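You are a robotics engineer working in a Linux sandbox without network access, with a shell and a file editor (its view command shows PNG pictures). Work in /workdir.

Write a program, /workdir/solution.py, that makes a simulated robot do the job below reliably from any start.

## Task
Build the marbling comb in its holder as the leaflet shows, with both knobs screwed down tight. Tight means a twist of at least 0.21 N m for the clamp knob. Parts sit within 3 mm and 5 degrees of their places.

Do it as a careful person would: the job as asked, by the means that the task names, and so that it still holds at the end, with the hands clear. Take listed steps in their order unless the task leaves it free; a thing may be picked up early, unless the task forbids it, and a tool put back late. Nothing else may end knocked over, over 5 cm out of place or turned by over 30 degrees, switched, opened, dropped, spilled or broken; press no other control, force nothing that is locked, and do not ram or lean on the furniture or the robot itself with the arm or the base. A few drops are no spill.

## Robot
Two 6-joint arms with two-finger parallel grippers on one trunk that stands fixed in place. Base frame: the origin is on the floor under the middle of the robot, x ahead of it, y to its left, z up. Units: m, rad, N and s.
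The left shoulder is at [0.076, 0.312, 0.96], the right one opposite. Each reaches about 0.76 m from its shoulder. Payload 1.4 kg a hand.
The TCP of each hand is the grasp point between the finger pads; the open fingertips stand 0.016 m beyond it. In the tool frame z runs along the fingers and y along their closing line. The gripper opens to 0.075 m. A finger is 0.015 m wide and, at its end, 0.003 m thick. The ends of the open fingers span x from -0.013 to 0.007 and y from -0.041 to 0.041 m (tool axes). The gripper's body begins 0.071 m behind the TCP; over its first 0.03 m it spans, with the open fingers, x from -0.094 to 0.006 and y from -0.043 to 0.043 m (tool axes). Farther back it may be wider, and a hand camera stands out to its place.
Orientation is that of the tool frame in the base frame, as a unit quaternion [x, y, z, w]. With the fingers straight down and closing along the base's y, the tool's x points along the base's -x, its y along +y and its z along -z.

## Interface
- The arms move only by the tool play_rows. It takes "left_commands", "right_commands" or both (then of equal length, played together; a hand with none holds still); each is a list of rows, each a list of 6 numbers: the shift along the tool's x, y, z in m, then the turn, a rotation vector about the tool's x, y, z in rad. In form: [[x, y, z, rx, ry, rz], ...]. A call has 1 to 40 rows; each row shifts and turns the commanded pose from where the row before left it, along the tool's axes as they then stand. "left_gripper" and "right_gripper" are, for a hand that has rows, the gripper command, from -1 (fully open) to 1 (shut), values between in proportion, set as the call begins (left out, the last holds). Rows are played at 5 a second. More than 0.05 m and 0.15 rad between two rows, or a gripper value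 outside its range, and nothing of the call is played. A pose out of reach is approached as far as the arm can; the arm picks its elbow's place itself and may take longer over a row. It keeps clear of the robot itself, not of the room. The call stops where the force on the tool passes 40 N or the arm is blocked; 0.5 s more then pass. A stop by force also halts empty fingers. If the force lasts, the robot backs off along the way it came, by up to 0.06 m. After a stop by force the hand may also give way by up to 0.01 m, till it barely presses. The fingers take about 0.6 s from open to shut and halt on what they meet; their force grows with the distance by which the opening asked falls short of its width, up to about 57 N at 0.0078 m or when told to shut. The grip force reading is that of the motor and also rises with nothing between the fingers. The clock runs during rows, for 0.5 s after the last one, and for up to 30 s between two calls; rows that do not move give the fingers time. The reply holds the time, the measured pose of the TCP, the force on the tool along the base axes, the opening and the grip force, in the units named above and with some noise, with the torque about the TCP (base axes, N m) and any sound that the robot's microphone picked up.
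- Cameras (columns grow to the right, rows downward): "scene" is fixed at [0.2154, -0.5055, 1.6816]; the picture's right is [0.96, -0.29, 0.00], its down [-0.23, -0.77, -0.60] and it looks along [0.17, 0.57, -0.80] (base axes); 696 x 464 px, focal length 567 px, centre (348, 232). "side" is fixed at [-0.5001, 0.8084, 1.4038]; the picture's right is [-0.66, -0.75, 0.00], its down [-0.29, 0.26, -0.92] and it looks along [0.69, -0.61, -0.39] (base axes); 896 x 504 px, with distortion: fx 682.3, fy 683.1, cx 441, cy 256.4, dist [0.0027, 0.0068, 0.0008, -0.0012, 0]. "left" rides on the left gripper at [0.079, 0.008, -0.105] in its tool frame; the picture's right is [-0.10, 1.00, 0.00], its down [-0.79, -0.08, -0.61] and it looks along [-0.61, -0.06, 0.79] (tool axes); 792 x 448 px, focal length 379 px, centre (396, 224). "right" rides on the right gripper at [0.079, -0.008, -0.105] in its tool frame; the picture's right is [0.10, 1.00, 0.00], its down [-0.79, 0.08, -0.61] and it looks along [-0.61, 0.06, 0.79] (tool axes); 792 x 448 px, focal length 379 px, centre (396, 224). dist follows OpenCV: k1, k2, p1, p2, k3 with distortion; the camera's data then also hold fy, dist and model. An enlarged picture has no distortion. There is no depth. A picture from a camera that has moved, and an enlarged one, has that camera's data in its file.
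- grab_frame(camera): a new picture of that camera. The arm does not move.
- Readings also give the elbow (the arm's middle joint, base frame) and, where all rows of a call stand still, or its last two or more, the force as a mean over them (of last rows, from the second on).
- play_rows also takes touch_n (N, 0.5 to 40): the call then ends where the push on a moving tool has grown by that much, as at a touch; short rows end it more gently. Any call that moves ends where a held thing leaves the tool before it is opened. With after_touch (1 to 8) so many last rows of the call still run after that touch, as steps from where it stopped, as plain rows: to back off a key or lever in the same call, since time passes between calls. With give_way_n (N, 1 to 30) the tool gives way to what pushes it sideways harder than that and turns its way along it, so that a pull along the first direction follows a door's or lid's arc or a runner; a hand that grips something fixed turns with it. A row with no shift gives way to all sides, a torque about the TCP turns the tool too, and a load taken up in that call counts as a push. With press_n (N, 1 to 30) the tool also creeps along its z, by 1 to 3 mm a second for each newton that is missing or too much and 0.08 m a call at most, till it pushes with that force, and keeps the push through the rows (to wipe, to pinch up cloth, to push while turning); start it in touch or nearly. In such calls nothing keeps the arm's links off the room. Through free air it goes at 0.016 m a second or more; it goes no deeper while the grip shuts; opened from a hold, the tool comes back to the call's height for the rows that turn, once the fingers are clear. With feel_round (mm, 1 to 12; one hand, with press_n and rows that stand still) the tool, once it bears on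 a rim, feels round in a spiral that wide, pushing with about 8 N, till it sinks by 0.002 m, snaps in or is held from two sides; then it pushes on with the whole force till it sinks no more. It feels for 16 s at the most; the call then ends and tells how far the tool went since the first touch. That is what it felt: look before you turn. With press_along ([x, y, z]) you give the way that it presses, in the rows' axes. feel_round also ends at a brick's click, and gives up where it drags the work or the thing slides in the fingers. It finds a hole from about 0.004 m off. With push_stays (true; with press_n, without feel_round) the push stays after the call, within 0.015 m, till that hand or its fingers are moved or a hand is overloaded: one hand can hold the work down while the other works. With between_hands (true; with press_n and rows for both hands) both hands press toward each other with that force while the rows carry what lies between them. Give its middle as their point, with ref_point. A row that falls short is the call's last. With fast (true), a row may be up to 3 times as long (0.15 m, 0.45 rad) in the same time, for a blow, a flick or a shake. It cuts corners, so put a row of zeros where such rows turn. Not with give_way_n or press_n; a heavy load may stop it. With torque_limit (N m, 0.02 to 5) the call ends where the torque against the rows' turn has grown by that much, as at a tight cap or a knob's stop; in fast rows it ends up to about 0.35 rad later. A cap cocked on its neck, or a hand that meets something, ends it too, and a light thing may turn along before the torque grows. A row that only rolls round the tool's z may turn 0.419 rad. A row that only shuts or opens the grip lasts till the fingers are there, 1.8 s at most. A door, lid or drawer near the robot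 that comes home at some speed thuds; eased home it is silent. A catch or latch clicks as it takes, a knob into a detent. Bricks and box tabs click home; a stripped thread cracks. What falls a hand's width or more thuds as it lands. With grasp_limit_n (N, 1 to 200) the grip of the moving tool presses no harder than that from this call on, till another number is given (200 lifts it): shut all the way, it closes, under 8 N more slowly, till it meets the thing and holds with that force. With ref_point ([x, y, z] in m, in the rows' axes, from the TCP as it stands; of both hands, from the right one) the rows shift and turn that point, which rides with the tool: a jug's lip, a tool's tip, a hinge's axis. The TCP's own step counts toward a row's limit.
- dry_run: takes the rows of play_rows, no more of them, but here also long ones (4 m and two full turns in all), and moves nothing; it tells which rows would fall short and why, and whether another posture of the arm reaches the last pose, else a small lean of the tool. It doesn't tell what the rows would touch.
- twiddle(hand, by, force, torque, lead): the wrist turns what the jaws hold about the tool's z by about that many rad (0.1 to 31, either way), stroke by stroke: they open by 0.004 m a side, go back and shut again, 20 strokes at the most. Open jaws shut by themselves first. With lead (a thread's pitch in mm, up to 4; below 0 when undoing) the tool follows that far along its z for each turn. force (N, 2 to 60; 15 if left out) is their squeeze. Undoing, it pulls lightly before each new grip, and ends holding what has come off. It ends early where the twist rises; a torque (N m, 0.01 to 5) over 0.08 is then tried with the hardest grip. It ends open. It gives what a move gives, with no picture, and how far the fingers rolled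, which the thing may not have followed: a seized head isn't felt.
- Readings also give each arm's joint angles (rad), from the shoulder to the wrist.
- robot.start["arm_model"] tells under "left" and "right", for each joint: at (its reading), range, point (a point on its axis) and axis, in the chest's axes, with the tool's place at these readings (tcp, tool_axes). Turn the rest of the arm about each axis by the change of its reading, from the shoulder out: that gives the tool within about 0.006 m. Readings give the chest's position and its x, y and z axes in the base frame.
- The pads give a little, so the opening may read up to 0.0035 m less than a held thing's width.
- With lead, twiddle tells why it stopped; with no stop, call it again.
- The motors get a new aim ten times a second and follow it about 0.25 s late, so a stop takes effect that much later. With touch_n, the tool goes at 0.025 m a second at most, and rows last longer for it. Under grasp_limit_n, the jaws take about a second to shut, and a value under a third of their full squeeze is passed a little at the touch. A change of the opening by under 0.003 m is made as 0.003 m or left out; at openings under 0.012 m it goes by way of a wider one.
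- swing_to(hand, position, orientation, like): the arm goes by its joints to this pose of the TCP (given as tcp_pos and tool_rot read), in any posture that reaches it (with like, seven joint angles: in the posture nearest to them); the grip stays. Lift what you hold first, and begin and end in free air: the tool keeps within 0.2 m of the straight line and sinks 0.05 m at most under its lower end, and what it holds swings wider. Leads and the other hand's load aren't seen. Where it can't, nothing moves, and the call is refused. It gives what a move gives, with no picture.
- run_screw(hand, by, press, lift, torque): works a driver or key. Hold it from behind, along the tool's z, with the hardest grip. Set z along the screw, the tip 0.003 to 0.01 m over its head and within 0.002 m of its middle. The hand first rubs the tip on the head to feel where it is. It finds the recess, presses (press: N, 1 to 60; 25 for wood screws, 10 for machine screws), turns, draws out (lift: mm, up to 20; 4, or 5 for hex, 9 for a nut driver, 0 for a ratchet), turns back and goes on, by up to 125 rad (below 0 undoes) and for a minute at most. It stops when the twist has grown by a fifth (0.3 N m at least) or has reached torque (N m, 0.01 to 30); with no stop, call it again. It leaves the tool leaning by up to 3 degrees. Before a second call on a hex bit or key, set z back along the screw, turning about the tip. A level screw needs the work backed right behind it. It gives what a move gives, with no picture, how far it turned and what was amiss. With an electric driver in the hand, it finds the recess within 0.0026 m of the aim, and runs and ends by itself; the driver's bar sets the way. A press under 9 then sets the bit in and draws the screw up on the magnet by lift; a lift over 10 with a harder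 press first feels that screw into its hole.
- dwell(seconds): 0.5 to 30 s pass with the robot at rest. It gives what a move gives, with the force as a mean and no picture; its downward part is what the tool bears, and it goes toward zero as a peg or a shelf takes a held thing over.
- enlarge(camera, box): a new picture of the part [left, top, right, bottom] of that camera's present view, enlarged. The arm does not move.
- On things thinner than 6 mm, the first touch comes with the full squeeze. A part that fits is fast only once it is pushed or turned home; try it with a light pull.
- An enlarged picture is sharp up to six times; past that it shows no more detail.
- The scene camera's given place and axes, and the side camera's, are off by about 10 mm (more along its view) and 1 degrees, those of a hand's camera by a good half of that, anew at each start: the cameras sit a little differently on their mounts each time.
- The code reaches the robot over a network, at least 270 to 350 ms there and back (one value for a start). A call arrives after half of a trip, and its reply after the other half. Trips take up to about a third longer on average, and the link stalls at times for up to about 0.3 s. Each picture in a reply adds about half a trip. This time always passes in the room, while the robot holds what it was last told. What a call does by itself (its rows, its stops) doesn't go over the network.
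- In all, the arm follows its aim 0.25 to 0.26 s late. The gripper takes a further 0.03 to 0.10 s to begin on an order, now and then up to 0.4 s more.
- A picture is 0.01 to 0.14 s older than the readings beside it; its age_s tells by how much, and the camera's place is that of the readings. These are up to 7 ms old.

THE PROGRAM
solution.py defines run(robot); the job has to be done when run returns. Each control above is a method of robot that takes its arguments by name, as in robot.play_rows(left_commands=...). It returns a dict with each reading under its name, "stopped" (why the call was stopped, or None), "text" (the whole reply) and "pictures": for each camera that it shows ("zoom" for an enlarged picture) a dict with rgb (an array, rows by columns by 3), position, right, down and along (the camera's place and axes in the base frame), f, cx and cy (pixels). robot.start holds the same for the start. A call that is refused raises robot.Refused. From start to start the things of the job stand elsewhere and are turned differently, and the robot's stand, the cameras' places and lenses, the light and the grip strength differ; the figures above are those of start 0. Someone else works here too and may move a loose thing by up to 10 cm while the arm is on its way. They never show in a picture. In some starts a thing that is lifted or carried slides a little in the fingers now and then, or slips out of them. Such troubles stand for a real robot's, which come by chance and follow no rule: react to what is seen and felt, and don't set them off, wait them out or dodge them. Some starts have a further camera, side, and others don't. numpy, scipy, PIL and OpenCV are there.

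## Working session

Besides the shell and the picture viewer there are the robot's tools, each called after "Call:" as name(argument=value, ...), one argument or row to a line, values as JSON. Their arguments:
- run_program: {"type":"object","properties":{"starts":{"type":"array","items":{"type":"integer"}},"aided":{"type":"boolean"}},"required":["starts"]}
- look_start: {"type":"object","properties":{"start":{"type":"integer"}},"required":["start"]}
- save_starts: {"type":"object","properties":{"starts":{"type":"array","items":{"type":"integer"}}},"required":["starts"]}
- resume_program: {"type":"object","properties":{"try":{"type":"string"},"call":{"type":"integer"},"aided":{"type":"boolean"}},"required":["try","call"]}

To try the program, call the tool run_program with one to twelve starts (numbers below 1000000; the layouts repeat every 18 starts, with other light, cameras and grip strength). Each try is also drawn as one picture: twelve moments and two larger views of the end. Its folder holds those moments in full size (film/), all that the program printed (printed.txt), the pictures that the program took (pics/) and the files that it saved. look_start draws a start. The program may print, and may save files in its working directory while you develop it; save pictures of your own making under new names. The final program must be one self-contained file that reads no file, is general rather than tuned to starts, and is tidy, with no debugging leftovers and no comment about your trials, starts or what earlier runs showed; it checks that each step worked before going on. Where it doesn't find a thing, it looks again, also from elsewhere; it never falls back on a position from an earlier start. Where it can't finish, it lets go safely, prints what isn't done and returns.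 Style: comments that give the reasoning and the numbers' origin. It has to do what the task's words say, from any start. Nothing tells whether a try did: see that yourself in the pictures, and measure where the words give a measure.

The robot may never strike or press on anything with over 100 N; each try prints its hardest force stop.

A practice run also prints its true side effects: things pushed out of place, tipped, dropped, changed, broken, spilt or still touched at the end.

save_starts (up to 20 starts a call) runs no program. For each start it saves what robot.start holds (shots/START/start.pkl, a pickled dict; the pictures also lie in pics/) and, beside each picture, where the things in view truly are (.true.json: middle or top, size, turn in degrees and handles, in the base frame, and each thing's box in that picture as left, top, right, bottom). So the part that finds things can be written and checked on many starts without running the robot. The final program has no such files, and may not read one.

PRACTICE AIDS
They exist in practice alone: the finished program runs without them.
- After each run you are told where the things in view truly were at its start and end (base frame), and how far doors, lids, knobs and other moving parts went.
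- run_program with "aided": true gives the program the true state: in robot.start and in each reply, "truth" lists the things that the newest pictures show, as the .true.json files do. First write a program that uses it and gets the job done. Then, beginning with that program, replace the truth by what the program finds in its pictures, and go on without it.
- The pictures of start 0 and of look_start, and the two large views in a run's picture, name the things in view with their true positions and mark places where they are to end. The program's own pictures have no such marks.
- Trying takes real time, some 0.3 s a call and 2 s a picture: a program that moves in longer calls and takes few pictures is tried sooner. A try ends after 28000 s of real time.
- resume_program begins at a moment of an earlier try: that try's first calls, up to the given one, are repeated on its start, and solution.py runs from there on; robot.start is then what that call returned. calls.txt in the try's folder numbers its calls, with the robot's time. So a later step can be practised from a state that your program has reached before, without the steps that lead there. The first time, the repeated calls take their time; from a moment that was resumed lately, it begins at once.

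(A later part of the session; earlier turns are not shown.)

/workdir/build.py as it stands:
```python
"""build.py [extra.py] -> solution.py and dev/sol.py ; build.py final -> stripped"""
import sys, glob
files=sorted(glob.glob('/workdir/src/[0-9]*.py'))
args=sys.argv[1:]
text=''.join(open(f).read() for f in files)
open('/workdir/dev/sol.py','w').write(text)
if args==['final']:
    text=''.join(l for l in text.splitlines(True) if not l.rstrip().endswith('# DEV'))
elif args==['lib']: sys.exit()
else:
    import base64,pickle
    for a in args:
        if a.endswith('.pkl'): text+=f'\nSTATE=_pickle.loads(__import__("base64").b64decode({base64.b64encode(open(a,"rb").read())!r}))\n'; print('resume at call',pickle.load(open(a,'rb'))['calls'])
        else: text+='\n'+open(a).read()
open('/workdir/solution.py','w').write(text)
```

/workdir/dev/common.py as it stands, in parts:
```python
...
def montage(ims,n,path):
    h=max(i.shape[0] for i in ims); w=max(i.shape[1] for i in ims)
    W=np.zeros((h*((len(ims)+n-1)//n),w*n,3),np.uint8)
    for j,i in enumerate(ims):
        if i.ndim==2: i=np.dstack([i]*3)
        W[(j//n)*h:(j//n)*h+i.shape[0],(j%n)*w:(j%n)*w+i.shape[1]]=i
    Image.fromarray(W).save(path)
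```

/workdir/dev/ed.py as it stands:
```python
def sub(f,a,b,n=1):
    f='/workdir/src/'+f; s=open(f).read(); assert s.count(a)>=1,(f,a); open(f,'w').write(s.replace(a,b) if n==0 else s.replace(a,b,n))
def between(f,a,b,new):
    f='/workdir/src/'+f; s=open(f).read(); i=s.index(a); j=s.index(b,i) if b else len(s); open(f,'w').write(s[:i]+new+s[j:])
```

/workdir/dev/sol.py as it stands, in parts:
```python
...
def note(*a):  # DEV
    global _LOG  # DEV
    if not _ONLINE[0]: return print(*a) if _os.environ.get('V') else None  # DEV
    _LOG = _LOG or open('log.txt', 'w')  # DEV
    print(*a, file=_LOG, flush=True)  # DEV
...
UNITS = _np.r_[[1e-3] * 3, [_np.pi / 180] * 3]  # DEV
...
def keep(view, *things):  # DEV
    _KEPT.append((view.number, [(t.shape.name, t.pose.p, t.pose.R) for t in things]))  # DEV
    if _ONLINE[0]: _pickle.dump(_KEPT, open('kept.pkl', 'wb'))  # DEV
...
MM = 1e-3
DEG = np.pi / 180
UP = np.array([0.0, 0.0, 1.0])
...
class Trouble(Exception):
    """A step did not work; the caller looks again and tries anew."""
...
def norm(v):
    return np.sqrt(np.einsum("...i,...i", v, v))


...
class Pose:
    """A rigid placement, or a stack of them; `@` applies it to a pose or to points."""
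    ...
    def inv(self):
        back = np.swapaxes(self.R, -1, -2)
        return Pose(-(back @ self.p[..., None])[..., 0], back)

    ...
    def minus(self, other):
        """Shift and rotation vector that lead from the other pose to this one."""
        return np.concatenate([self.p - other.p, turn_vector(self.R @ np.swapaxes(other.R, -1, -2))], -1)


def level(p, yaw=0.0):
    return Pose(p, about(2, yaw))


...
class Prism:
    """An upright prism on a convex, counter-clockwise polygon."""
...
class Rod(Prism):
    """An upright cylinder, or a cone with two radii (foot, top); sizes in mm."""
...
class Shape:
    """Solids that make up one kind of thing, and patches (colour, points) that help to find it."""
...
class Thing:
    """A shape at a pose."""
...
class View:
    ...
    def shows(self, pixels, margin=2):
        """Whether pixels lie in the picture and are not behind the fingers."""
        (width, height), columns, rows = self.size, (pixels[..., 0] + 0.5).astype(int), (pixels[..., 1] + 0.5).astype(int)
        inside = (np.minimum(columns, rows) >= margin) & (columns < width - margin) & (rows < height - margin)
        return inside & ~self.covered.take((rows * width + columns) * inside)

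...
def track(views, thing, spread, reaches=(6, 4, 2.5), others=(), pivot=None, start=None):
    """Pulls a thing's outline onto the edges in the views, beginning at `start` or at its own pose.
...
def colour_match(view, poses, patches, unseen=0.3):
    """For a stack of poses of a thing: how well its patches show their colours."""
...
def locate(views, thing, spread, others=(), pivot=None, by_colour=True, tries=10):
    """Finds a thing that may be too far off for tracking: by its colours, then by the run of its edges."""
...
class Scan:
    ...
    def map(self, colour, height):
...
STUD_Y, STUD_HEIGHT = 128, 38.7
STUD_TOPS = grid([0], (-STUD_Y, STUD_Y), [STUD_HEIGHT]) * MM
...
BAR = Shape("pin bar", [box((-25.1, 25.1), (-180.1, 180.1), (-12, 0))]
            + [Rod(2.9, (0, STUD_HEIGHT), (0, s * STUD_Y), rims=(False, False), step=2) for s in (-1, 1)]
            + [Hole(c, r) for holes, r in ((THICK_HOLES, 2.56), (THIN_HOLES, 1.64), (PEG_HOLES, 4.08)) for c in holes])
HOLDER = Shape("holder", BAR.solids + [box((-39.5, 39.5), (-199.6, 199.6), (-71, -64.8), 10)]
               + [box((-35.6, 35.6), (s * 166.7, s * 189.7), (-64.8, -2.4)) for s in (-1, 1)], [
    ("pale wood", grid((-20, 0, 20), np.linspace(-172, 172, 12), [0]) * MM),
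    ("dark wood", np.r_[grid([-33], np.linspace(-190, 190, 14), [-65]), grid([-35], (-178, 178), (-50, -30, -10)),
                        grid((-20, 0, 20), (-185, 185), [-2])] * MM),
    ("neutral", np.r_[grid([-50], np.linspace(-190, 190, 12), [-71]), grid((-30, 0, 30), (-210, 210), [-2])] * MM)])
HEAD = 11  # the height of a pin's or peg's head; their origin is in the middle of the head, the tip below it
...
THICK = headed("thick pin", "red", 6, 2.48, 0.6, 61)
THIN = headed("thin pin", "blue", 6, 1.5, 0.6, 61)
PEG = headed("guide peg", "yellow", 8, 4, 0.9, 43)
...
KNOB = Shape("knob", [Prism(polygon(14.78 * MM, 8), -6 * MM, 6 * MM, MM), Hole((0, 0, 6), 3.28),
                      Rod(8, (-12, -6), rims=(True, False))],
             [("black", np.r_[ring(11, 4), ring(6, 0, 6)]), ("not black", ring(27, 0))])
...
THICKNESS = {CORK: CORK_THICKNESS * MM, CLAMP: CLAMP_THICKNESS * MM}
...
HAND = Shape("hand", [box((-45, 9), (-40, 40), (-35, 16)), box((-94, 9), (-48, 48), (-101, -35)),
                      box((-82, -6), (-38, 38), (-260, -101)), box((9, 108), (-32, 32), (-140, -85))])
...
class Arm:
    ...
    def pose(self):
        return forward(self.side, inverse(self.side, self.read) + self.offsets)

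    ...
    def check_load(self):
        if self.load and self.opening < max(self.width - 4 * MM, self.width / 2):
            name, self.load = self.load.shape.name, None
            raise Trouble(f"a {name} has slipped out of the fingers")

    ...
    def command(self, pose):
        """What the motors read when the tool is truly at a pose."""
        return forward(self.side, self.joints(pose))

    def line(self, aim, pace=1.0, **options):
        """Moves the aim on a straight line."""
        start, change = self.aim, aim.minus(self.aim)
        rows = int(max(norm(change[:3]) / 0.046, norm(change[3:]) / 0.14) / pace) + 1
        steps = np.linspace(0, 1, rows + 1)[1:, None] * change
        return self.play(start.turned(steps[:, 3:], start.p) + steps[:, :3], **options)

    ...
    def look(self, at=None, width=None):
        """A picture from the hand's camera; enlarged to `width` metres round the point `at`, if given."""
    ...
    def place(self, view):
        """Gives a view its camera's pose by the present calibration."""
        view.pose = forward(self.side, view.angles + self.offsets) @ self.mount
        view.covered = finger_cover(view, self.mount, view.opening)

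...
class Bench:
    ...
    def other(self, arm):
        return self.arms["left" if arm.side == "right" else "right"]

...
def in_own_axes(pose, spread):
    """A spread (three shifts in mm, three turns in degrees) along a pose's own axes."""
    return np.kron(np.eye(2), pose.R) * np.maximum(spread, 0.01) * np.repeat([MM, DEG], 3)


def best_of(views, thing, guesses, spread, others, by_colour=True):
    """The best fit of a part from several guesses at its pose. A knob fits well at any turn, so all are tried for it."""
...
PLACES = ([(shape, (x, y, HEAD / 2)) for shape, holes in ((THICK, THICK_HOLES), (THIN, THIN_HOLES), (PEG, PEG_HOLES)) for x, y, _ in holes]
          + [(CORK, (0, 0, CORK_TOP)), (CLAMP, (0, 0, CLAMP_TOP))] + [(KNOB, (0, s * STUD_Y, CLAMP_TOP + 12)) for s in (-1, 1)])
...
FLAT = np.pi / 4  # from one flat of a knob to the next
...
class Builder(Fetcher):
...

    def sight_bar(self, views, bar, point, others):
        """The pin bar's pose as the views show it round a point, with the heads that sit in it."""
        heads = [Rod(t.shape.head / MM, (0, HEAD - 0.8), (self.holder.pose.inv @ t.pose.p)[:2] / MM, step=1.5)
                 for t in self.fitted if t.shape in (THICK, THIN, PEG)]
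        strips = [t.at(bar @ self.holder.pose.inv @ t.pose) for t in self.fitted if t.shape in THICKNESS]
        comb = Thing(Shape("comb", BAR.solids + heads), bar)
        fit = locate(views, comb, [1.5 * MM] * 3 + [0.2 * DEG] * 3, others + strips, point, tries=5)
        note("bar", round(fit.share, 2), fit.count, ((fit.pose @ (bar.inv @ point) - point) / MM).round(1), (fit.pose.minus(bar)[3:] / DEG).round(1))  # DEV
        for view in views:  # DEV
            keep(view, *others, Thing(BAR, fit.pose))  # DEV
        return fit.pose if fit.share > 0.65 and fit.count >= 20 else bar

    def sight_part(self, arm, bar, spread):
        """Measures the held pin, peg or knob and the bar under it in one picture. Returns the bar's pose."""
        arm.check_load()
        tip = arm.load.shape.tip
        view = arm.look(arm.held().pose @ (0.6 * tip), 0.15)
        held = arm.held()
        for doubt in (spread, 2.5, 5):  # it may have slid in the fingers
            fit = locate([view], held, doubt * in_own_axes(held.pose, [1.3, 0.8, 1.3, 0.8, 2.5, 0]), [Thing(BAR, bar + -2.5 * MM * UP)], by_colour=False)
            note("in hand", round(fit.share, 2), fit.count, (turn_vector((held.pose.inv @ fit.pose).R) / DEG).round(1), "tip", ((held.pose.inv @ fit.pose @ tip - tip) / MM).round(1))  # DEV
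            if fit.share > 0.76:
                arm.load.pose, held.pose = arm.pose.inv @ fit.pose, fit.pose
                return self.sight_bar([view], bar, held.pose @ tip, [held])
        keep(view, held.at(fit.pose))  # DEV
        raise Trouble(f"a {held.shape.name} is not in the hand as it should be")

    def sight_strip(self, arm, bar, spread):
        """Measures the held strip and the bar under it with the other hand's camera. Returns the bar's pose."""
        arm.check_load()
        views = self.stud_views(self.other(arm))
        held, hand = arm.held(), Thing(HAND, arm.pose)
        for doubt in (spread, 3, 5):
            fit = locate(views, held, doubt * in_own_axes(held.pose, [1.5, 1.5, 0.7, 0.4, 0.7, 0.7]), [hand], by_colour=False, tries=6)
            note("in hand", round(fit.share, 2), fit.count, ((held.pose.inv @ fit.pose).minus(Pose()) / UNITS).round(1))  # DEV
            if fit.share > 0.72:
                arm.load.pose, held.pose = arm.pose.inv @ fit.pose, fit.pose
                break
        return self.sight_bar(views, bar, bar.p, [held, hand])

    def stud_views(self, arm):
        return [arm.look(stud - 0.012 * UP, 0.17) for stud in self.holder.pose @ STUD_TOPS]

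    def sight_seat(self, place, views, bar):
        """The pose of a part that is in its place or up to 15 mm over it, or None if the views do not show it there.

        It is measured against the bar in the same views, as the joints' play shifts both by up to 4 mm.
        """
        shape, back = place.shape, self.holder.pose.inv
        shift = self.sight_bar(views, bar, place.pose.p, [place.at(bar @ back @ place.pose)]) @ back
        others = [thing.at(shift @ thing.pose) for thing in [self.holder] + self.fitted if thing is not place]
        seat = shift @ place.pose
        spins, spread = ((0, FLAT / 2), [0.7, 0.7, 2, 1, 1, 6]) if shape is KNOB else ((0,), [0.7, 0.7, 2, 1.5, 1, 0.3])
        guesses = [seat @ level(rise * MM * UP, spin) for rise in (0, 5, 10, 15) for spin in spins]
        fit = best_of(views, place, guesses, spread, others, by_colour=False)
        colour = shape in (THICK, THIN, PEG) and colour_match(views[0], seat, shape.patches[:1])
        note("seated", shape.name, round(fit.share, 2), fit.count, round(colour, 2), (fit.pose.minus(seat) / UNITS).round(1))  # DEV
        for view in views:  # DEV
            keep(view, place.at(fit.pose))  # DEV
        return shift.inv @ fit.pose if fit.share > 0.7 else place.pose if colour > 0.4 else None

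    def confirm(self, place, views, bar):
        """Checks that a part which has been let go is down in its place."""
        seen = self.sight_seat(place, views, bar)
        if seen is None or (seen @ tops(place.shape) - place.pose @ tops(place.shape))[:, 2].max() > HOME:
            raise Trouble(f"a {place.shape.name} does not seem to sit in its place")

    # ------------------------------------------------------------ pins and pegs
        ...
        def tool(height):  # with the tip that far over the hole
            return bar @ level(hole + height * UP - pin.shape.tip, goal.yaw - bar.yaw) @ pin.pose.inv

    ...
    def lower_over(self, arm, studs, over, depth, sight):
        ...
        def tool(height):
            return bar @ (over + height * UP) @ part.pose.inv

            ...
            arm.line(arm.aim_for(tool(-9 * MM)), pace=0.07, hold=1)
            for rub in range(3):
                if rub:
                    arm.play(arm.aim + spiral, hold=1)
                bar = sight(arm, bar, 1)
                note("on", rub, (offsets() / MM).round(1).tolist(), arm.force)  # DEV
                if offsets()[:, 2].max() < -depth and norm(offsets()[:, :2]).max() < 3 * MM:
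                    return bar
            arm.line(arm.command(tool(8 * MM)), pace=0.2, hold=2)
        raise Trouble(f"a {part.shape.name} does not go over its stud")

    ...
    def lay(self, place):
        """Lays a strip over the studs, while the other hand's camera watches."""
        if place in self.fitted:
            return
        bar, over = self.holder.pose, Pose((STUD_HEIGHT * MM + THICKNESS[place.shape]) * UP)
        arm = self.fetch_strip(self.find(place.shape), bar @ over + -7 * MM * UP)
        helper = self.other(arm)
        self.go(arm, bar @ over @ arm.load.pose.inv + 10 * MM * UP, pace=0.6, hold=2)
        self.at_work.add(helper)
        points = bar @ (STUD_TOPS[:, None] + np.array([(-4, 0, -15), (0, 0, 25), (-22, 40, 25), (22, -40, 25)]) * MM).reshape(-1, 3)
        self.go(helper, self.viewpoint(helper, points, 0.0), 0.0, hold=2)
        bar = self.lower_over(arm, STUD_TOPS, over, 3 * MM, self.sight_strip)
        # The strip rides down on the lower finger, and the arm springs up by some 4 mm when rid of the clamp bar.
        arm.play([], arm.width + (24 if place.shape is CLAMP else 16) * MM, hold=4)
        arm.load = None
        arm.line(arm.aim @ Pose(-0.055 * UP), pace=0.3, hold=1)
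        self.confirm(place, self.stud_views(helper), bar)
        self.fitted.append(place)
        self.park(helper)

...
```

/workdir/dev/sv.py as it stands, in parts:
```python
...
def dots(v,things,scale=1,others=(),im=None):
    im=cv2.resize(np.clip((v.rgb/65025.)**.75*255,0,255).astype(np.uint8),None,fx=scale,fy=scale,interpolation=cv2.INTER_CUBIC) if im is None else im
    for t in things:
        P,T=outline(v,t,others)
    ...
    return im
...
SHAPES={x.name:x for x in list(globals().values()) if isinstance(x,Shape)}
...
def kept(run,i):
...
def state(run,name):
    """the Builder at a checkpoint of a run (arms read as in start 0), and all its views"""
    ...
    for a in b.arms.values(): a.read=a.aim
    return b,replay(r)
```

View /workdir/v/k.png

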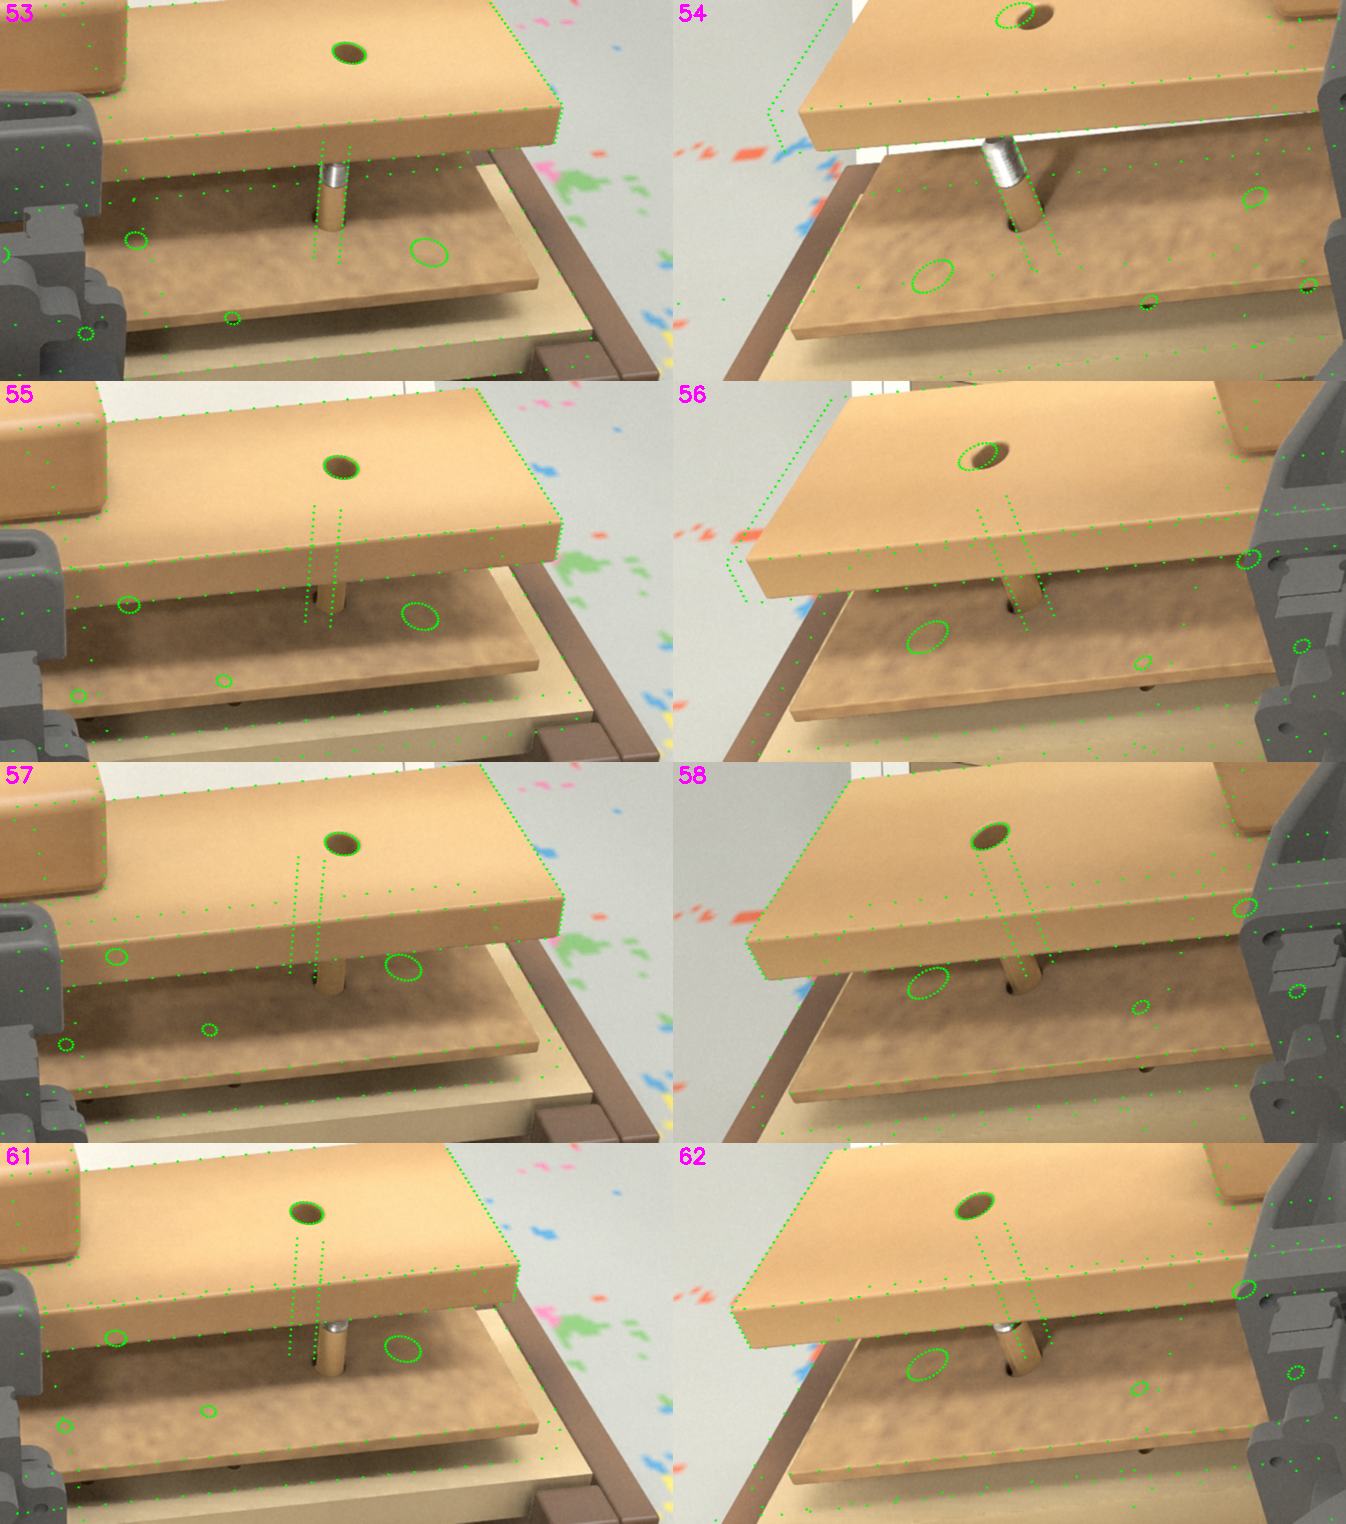

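```bash
cd /workdir/dev; cat > p1.py <<'EOF'
from ed import *
between('60_building.py','    def sight_bar(','    def sight_part(','''    def sight_bar(self, views, bar, point, others):
        """The pin bar's pose as the views show it round a point, or else `bar`.

        Much of the bar gets hidden, so it is first found together with its holder and all that is fitted, and each
        time from where the holder is known to be. Strips have 0.7 mm of play on the studs: the last fit is without them.
        """
        holder, heads, layers = self.holder.pose, [], []
        for thing in self.fitted:
            at = holder.inv @ thing.pose.p
            if thing.shape in THICKNESS:
                layers += [Prism(s.corners, s.foot + at[2], s.top + at[2]) for s in thing.shape.solids if isinstance(s, Prism)]
            elif thing.shape is not KNOB:
                heads.append(Rod(thing.shape.head / MM, (0, HEAD - 0.8), at[:2] / MM, step=1.5))
        whole = Thing(Shape("comb", HOLDER.solids + heads + layers), holder)
        fit = locate(views, whole, [1.5 * MM] * 3 + [0.2 * DEG] * 3, others, point, by_colour=False, tries=5)
        strips = [thing.at(fit.pose @ holder.inv @ thing.pose) for thing in self.fitted if thing.shape in THICKNESS]
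        last = track(views, Thing(Shape("comb", BAR.solids + heads), fit.pose), [0.5 * MM] * 3 + [0.2 * DEG] * 3, (3, 2), others + strips, point)
        note("bar", round(fit.share, 2), fit.count, ((fit.pose @ (holder.inv @ point) - point) / MM).round(1), (fit.pose.minus(holder)[3:] / DEG).round(1), round(last.share, 2), last.count, ((last.pose @ (fit.pose.inv @ point) - point) / MM).round(1))  # DEV
        for view in views:  # DEV
            keep(view, *others, Thing(BAR, last.pose))  # DEV
        return last.pose if last.share > 0.75 and last.count >= 20 else fit.pose if fit.share > 0.65 and fit.count >= 30 else bar

''')
between('60_building.py','    def sight_strip(','    def confirm(','''    def sight_strip(self, arm, bar, spread):
        """Measures the held strip with the other hand's camera, and the bar too while it shows. Returns the bar's pose."""
        arm.check_load()
        views, fits = self.stud_views(self.other(arm)), []
        held, hand = arm.held(), Thing(HAND, arm.pose)
        for doubt in (spread, 3, 5, 3):  # with only one of its ends found, three quarters of the outline still fit
            guess = held.at(max(fits, key=lambda fit: fit.count).pose) if len(fits) == 3 else held
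            fits.append(locate(views, guess, doubt * in_own_axes(held.pose, [1.5, 1.5, 0.7, 0.4, 0.7, 0.7]), [hand], by_colour=False, tries=6))
            note("in hand", round(fits[-1].share, 2), fits[-1].count, ((held.pose.inv @ fits[-1].pose).minus(Pose()) / UNITS).round(1))  # DEV
            if fits[-1].share > 0.88:
                break
        fit = max(fits, key=lambda fit: fit.share)
        if fit.share > 0.72:
            arm.load.pose, held.pose = arm.pose.inv @ fit.pose, fit.pose
        for view in views:  # DEV
            keep(view, held)  # DEV
        high = (bar.inv @ held.pose.p)[2] - THICKNESS[held.shape] > (STUD_HEIGHT + 6) * MM
        return self.sight_bar(views, bar, bar.p, [held, hand]) if high else bar

    def stud_views(self, arm):
        return [arm.look(stud - 0.008 * UP, 0.18) for stud in self.holder.pose @ STUD_TOPS]

    def sight_seat(self, place, views, bar):
        """The pose of a part that is in its place or up to 20 mm over it, or None if the views do not show it there.

        It is measured against the bar in the same views, as the joints' play shifts both by up to 4 mm.
        """
        shape, back = place.shape, self.holder.pose.inv
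        shift = self.sight_bar(views, bar, place.pose.p, [place.at(bar @ back @ place.pose)]) @ back
        others = [thing.at(shift @ thing.pose) for thing in [self.holder] + self.fitted if thing is not place]
        seat = shift @ place.pose
        spins, spread = ((0, FLAT / 2), [0.7, 0.7, 2, 1, 1, 6]) if shape is KNOB else ((0,), [0.7, 0.7, 2, 1.5, 1, 0.3])
        guesses = [seat @ level(rise * MM * UP, spin) for rise in (0, 5, 10, 15) for spin in spins]
        fit = best_of(views, place, guesses, spread, others, by_colour=False)
        colour = shape in (THICK, THIN, PEG) and colour_match(views[0], seat, shape.patches[:1])
        note("seated", shape.name, round(fit.share, 2), fit.count, round(colour, 2), (fit.pose.minus(seat) / UNITS).round(1))  # DEV
        for view in views:  # DEV
            keep(view, place.at(fit.pose))  # DEV
        off = fit.pose.p - seat.p
        if fit.share > 0.7 and off[2] > -4 * MM and norm(off[:2]) < 4 * MM:  # else it has fitted the part below
            return shift.inv @ fit.pose
        return place.pose if colour > 0.4 else None

''')
sub('60_building.py','''            arm.line(arm.command(tool(8 * MM)), pace=0.2, hold=2)
        raise Trouble(f"a {part''','''            arm.line(arm.command(tool(14 * MM)), pace=0.2, hold=2)
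        raise Trouble(f"a {part''')
sub('60_building.py','''arm.load.pose.inv + 10 * MM * UP, pace=0.6''','''arm.load.pose.inv + 15 * MM * UP, pace=0.6''')
EOF
python p1.py; cd ..; python build.py lib; cd dev; cat > t49.py <<'EOF'
"""new sight_bar against the recorded one"""
from sv import *
import sol,re
last=[None]
sol.note=lambda *a:last.__setitem__(0,a); sol.keep=lambda *a:0
for s in map(int,sys.argv[1:]):
    run=f'021_{s}'; d=f'/workdir/runs/021_start{s}'; b,V=state(run,'survey'); K=pickle.load(open(d+'/kept.pkl','rb'))
    log=open(d+'/log.txt').read().split('\n'); step={}; cur=0
    for l in log:
        if l.startswith('STEP'): cur=int(l.split()[1])
        if l.startswith('view '): step[int(l.split()[1])]=cur
    E=[k for k in K if k[1][-1][0]=='pin bar']; i=0; seen=collections.Counter()
    while i<len(E):
        two=i+1<len(E) and np.allclose(E[i][1][-1][1],E[i+1][1][-1][1]) and E[i][0]!=E[i+1][0]
        es=E[i:i+1+two]; i+=1+two; n=es[0][0]; st=step[n]; seen[st]+=1
        if seen[st]>6: continue
        b.fitted=[Thing(sh,b.holder.pose@Pose(np.array(at)*MM)) for sh,at in PLACES[13:st]]
        T=[Thing(SHAPES[a],Pose(p,R)) for a,p,R in es[0][1]]; old=T[-1].pose
        point=b.holder.pose.p if T[0].shape in THICKNESS else T[0].pose@T[0].shape.tip
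        new=b.sight_bar([V[e[0]] for e in es],b.holder.pose,point,T[:-1])
        print(s,st,n,*last[0][1:],'vs old',((new@(old.inv@point)-point)/MM).round(1))
EOF
python t49.py 59 66
```

```text
59 13 24 0.97 173 [ 0.1 -1.2  0.1] [-0.2 -0.1 -0.4] 0.98 164 [ 0.2  0.1 -0.1] vs old [-0.1 -0.   0.1]
59 13 25 0.97 172 [-0.  -0.8  0.3] [-0.1 -0.1 -0.3] 0.98 161 [ 0.3  0.2 -0.1] vs old [-0.1 -0.   0. ]
59 13 26 0.89 157 [ 0.3 -1.5 -0. ] [ 0.  -0.1 -0.2] 0.95 148 [ 0.3  0.3 -0.1] vs old [-0. -0.  0.]
59 13 27 0.9 133 [ 0.  -0.3  0.8] [-0.1 -0.2 -0.1] 0.91 120 [ 0.   0.1 -0.1] vs old [-0.5 -0.3  0.2]
59 14 32 0.94 196 [0.  0.5 0.2] [ 0.1 -0.1  0.2] 0.96 183 [ 0.1 -0.1 -0.1] vs old [-0.1  0.   0. ]
59 14 33 0.94 202 [-0.3 -0.4  0.8] [ 0.  -0.1  0.2] 0.94 182 [ 0.1 -0.1 -0.1] vs old [-0.  0.  0.]
59 14 34 0.94 203 [-0.6 -1.3  0.8] [ 0.1 -0.1  0.1] 0.95 186 [ 0.1 -0.1 -0.1] vs old [-0.  0.  0.]
59 14 35 0.91 182 [-0.6 -0.4  0.2] [ 0.  -0.1  0.1] 0.9 158 [ 0.  -0.1 -0. ] vs old [-0.  0.  0.]
59 14 36 0.86 136 [-0.3 -0.4  1.1] [ 0.  -0.2  0.2] 0.91 122 [-0.  -0.1 -0. ] vs old [-0.  0.  0.]
59 15 39 0.98 323 [ 0.9 -0.   0.6] [-0.2  0.1  0.2] 0.98 301 [-0.1 -0.   0.1] vs old [ 0.1  0.  -0.1]
59 15 41 0.98 246 [ 0.9 -0.1  0.5] [-0.2  0.1  0.2] 0.99 232 [-0.1 -0.   0.1] vs old [ 0.1  0.  -0.1]
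59 15 43 0.99 209 [ 0.9 -0.1  0.5] [-0.2  0.2  0.2] 0.99 196 [-0.1 -0.   0.1] vs old [ 0.1  0.1 -0.1]
59 15 45 0.97 144 [ 0.8 -0.2  0.5] [-0.3  0.2  0.2] 0.99 132 [-0. -0.  0.] vs old [ 0.1  0.  -0.1]
59 15 47 0.97 106 [ 0.7 -0.4  0.7] [-0.2 -0.1  0.2] 0.99 87 [-0.  0.  0.] vs old [ 0.1  0.  -0.1]
59 16 53 0.89 133 [ 1.5 -0.6  0.7] [-0.   0.1 -0.1] 0.94 65 [0.1 0.  0. ] vs old [0.  0.1 0.1]
59 16 55 0.85 124 [ 1.4 -0.5  0.7] [0. 0. 0.] 0.92 36 [ 0.1  0.  -0. ] vs old [-3.3 -1.3 -2.6]
59 16 57 0.88 123 [ 1.5 -0.2  0.8] [-0.1 -0.  -0.2] 0.92 36 [ 0.   0.  -0.1] vs old [-10.1  -2.6  -5.6]
59 16 59 0.9 129 [ 1.4 -0.4  0.8] [ 0. -0. -0.] 0.95 63 [ 0.1  0.1 -0.1] vs old [-9.7 -3.2 -5.8]
59 16 61 0.88 141 [ 1.4 -0.1  0.8] [-0.1  0.1 -0.1] 0.96 50 [ 0.1 -0.  -0.1] vs old [-10.1  -3.   -5.7]
59 16 63 0.77 139 [ 1.2 -0.2  0.8] [-0.  -0.1 -0. ] 0.82 47 [ 0.3 -0.  -0.2] vs old [-10.   -5.9  -5.6]
59 17 83 0.44 50 [ 0.5 -0.8 -0.8] [ 0.2 -0.1 -0.1] 0.93 14 [0.3 0.  0.3] vs old [-0.8  0.6  0. ]
59 17 84 0.54 74 [ 1.7  0.5 -0.6] [-0.1 -0.2 -0. ] 0.56 14 [ 0.1  0.1 -0.1] vs old [-0.4  0.9 -0.2]
59 17 85 0.57 78 [ 0.7 -1.   0.1] [-0.1 -0.1  0.1] 0.96 24 [-0.  -0.1  0.1] vs old [ 0.   0.  -0.1]
59 17 86 0.56 106 [ 0.8 -2.  -1.3] [ 0.1 -0.3  0. ] 0.77 34 [-0.3 -0.1  0.2] vs old [-1.3 -0.1 -1.8]
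59 17 90 0.65 367 [ 0.8  1.8 -0.6] [ 0.4  0.4 -0. ] 0.94 100 [-0.1  0.  -0.1] vs old [ 0.9  1.7 -1.3]
59 18 94 0.43 76 [ 1.2  0.4 -0.1] [-0.1  0.  -0. ] 0.89 33 [-0.1  0.   0.1] vs old [-0.8  0.4 -3.5]
59 18 95 0.46 84 [-1.   0.   1.1] [ 0.1 -0.   0.3] 0.92 37 [ 0.1 -0.1 -0. ] vs old [-3.   1.4 -1.5]
59 18 96 0.39 55 [-1.  -0.1 -2.6] [-0.  -0.1 -0.1] 0.6 15 [ 0.   0.  -0.1] vs old [-2.   1.4 -3.5]
59 18 97 0.42 65 [-1.1 -1.   0. ] [ 0.  -0.1 -0. ] 0.85 22 [ 0.1 -0.  -0.1] vs old [-2.2  1.  -2.1]
59 18 98 0.43 68 [ 3.2 -1.3 -2.9] [-0.2  0.1  0.1] 0.38 10 [-0.2  0.1 -0.1] vs old [-0.9  0.9 -2.6]
59 18 99 0.4 61 [-2.7  0.1  1.1] [-0.1 -0.1  0.1] 0.7 19 [ 0.3 -0.2  0.2] vs old [-0.8  1.6 -2.8]
66 13 22 0.91 163 [-0.7 -2.3  0.6] [-0.2  0.1 -0.3] 0.91 155 [-0.2 -0.1  0.1] vs old [-1.  -0.4  0.4]
66 13 23 0.87 156 [-0.9 -0.9  0.8] [-0.2  0.  -0.2] 0.96 156 [ 0.5  0.3 -0.3] vs old [-0.1 -0.   0.1]
66 13 24 0.9 163 [-0.7  0.5  0.9] [-0.3 -0.1 -0.2] 0.95 158 [ 0.4  0.2 -0.2] vs old [-0.2 -0.   0.1]
66 13 25 0.91 170 [-0.7 -0.1  1.2] [-0.2 -0.1 -0.3] 0.95 161 [ 0.3  0.2 -0.1] vs old [-0.2 -0.   0.1]
66 13 26 0.87 160 [-0.6 -1.7  0.1] [-0.2 -0.  -0.3] 0.95 153 [ 0.4  0.2 -0.2] vs old [-0.2 -0.   0.1]
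66 13 27 0.84 126 [-0.5 -2.4  1.7] [-0.2  0.  -0.2] 0.87 111 [ 0.1  0.1 -0. ] vs old [-1.3 -0.6  0.5]
66 14 32 0.97 204 [ 1.6 -0.1  0.1] [-0.1 -0.3  0.3] 0.96 190 [ 0.1 -0.1 -0.1] vs old [-0.1  0.   0. ]
66 14 33 0.96 204 [2.1 1.1 0.3] [-0.1 -0.3  0.4] 0.94 182 [ 0.2 -0.2 -0.1] vs old [ 0.  0. -0.]
66 14 34 0.96 199 [ 1.6 -0.2  0.6] [-0.1 -0.2  0.3] 0.94 180 [ 0.1 -0.2 -0. ] vs old [ 0. -0. -0.]
66 14 35 0.93 191 [ 1.6 -0.3  0.6] [-0.1 -0.2  0.2] 0.93 177 [ 0.1 -0.1 -0. ] vs old [ 0.  0. -0.]
66 14 36 0.94 176 [ 1.5 -0.4  0.4] [-0.1 -0.3  0.2] 0.91 155 [ 0.1 -0.1 -0. ] vs old [ 0. -0. -0.]
66 14 37 0.88 135 [ 2.2 -0.9  1. ] [-0.1 -0.3  0.1] 0.87 118 [ 0.1 -0.1 -0. ] vs old [ 0. -0. -0.]
66 15 57 0.91 213 [ 2.7 -0.6  0.4] [0.2 0.1 0. ] 0.95 213 [ 0.  -0.2 -0.1] vs old [ 0.3 -0.1 -0.3]
66 15 59 0.93 180 [ 2.8 -0.5  0.4] [ 0.2 -0.2  0. ] 0.95 179 [ 0.1 -0.1 -0.1] vs old [-0.   0.1  0.1]
66 15 61 0.87 168 [ 2.8 -0.4  0.4] [ 0.1 -0.1 -0. ] 0.95 178 [ 0.1 -0.1 -0.1] vs old [-0.1  0.2  0.2]
66 15 63 0.92 178 [ 2.8 -0.4  0.4] [ 0.2 -0.2 -0. ] 0.95 177 [ 0. -0. -0.] vs old [ 0.1  0.1 -0. ]
66 15 65 0.82 88 [1.5 0.  1.3] [ 0.1 -0.1  0.2] 0.95 94 [-0.  -0.   0.1] vs old [-1.4  0.5  1.4]
66 15 67 0.74 70 [ 2.4 -0.4  0.1] [-0.2  0.2 -0.1] 0.86 69 [-0.  0.  0.] vs old [ 0.9 -0.3 -1. ]
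66 16 73 0.93 85 [2.6 3.  2.9] [-0.2  0.2  0.1] 0.95 18 [-0.   0.   0.1] vs old [1.7 0.1 0.3]
66 16 75 0.93 75 [2.5 2.9 2.8] [-0.2  0.1  0. ] 0.94 17 [-0.  0.  0.] vs old [1.5 0.1 0.3]
66 16 77 0.93 75 [2.4 2.9 2.9] [-0.2  0.1 -0. ] 0.94 17 [-0.  0.  0.] vs old [1.5 0.1 0.3]
66 16 79 0.95 69 [2.7 2.9 2.8] [-0.3  0.1 -0. ] 0.92 11 [-0.   0.1  0. ] vs old [1.8 0.1 0.2]
66 16 81 0.98 39 [1.3 2.9 2.2] [-0.2  0.1 -0. ] 0.8 4 [0.  0.3 0.1] vs old [ 0.5  0.1 -0.3]
66 16 83 0.93 89 [1.4 2.9 2.7] [-0.4 -0.1 -0.2] 0.96 25 [0.1 0.1 0.2] vs old [ 0.1 -0.1  0.9]
66 17 87 0.88 109 [ 0.  -0.5 -0.1] [ 0.1 -0.  -0. ] 0.9 18 [0.  0.  0.1] vs old [ 0.3  0.1 -0.4]
66 17 88 0.87 127 [ 0.1 -1.4  0.1] [ 0.1 -0.   0. ] 0.96 25 [-0.1 -0.   0.2] vs old [ 0.4  0.1 -0.2]
66 17 89 0.79 119 [ 1.2 -1.3 -1.7] [0.1 0.1 0.2] 0.94 29 [-0.2 -0.   0.3] vs old [ 0.4  0.  -0.1]
66 17 90 0.76 139 [ 1.9 -0.9 -0.4] [-0.1  0.2  0.1] 0.78 31 [-0.4 -0.   0.3] vs old [-1.2 -0.2 -2.8]
66 17 96 0.81 72 [ 1.1 -1.9  0.4] [ 0.1 -0.  -0.2] 0.0 0 [ 0. -0.  0.] vs old [ 1.1 -1.9  0.4]
66 18 98 0.8 90 [2.8 1.2 1.7] [-0.  -0.2 -0.1] 0.8 24 [ 0.  0. -0.] vs old [ 0.4  1.4 -0.4]
66 18 110 0.79 58 [2.3 1.  0.7] [-0.  -0.4 -0.1] 0.91 10 [-0.1  0.4  0.2] vs old [ 2.3 -0.5 -0.2]
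66 18 122 0.82 136 [ 2.9 -0.1  1.4] [ 0.1  0.1 -0.1] 0.98 46 [ 0.  -0.  -0.1] vs old [ 0.  0. -0.]
66 18 134 0.75 163 [3.3 1.6 0.8] [-0.2 -0.  -0.2] 0.98 51 [ 0. -0. -0.] vs old [0.  1.8 0.3]
66 18 146 0.79 135 [3.  0.5 0.7] [0.2 0.2 0. ] 0.98 44 [-0.   0.  -0.1] vs old [ 0.2  0.6 -0.1]
```

```bash
cd /workdir/dev; grep -E "^(STEP|view|bar|in hand|on |off|seated|TROUBLE)" ../runs/021_start66/log.txt | awk '/STEP 16/{p=1} /STEP 17/{p=0} p' | cut -c1-150 | grep -v "^view "; python - <<'EOF'
from sv import *
import sol
sol.keep=lambda *a:0
b,V=state('021_66','done15'); ims=[]
for n in (73,79):
    vs=[V[n],V[n+1]]; _,T=kept('021_66',n)
    new=b.sight_bar(vs,b.holder.pose,b.holder.pose.p,T[:-1])
    for v in vs: ims.append(dots(v,[Thing(HOLDER,new),b.fitted[-1].at(new@b.holder.pose.inv@b.fitted[-1].pose)],.9*792/v.size[0],others=T[:-1])[::-1,::-1])
montage(ims,2,'/workdir/v/k.png')
EOF
```

```text
STEP 16 clamp bar 464.5 77
viewpoint left 1163 0.59
viewpoint left 411 0.35
in hand 0.92 184 [ 5.5  1.7 -0.8  0.8  0.6  0.1]
bar 0.91 21 [0.8 2.9 2.6] [ 0.1 -0.  -0. ]
in hand 0.94 196 [ 0.2 -0.8 -0.3  0.1 -0.   0.1]
bar 0.95 18 [ 0.2 -0.1  0. ] [-0. -0. -0.]
off [[-0.6, -0.8, 3.0], [0.0, -0.8, 3.4]]
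in hand 0.94 198 [-0.6  0.2 -0.1 -0.   0.  -0. ]
bar 0.94 17 [ 0.1 -0.1  0.1] [-0. -0.  0.]
off [[-0.4, 0.4, 2.9], [-0.4, 0.4, 3.4]]
in hand 0.96 228 [ 0.   1.   1.5 -0.1 -0.2  0.1]
bar 0.92 12 [ 0.  -0.1 -0. ] [-0. -0.  0.]
on 0 [[0.5, 0.5, 0.6], [0.5, 0.4, -2.2]] [-1.5 -0.3  1.6]
in hand 0.95 232 [-0.5 -0.5 -1.4 -0.2  0.   0.5]
bar 0.75 3 [-0.  -0.1 -0.1] [-0. -0.  0.]
on 1 [[0.7, 0.2, -9.8], [-1.9, 0.1, -11.8]] [-0.8 -0.4 -0.3]
bar 0.96 23 [ 0.5  0.2 -0.6] [-0.1  0.   0. ]
seated clamp bar 0.9 232 0 [-0.7 -0.8  0.6 -0.  -0.3  0.5]
```

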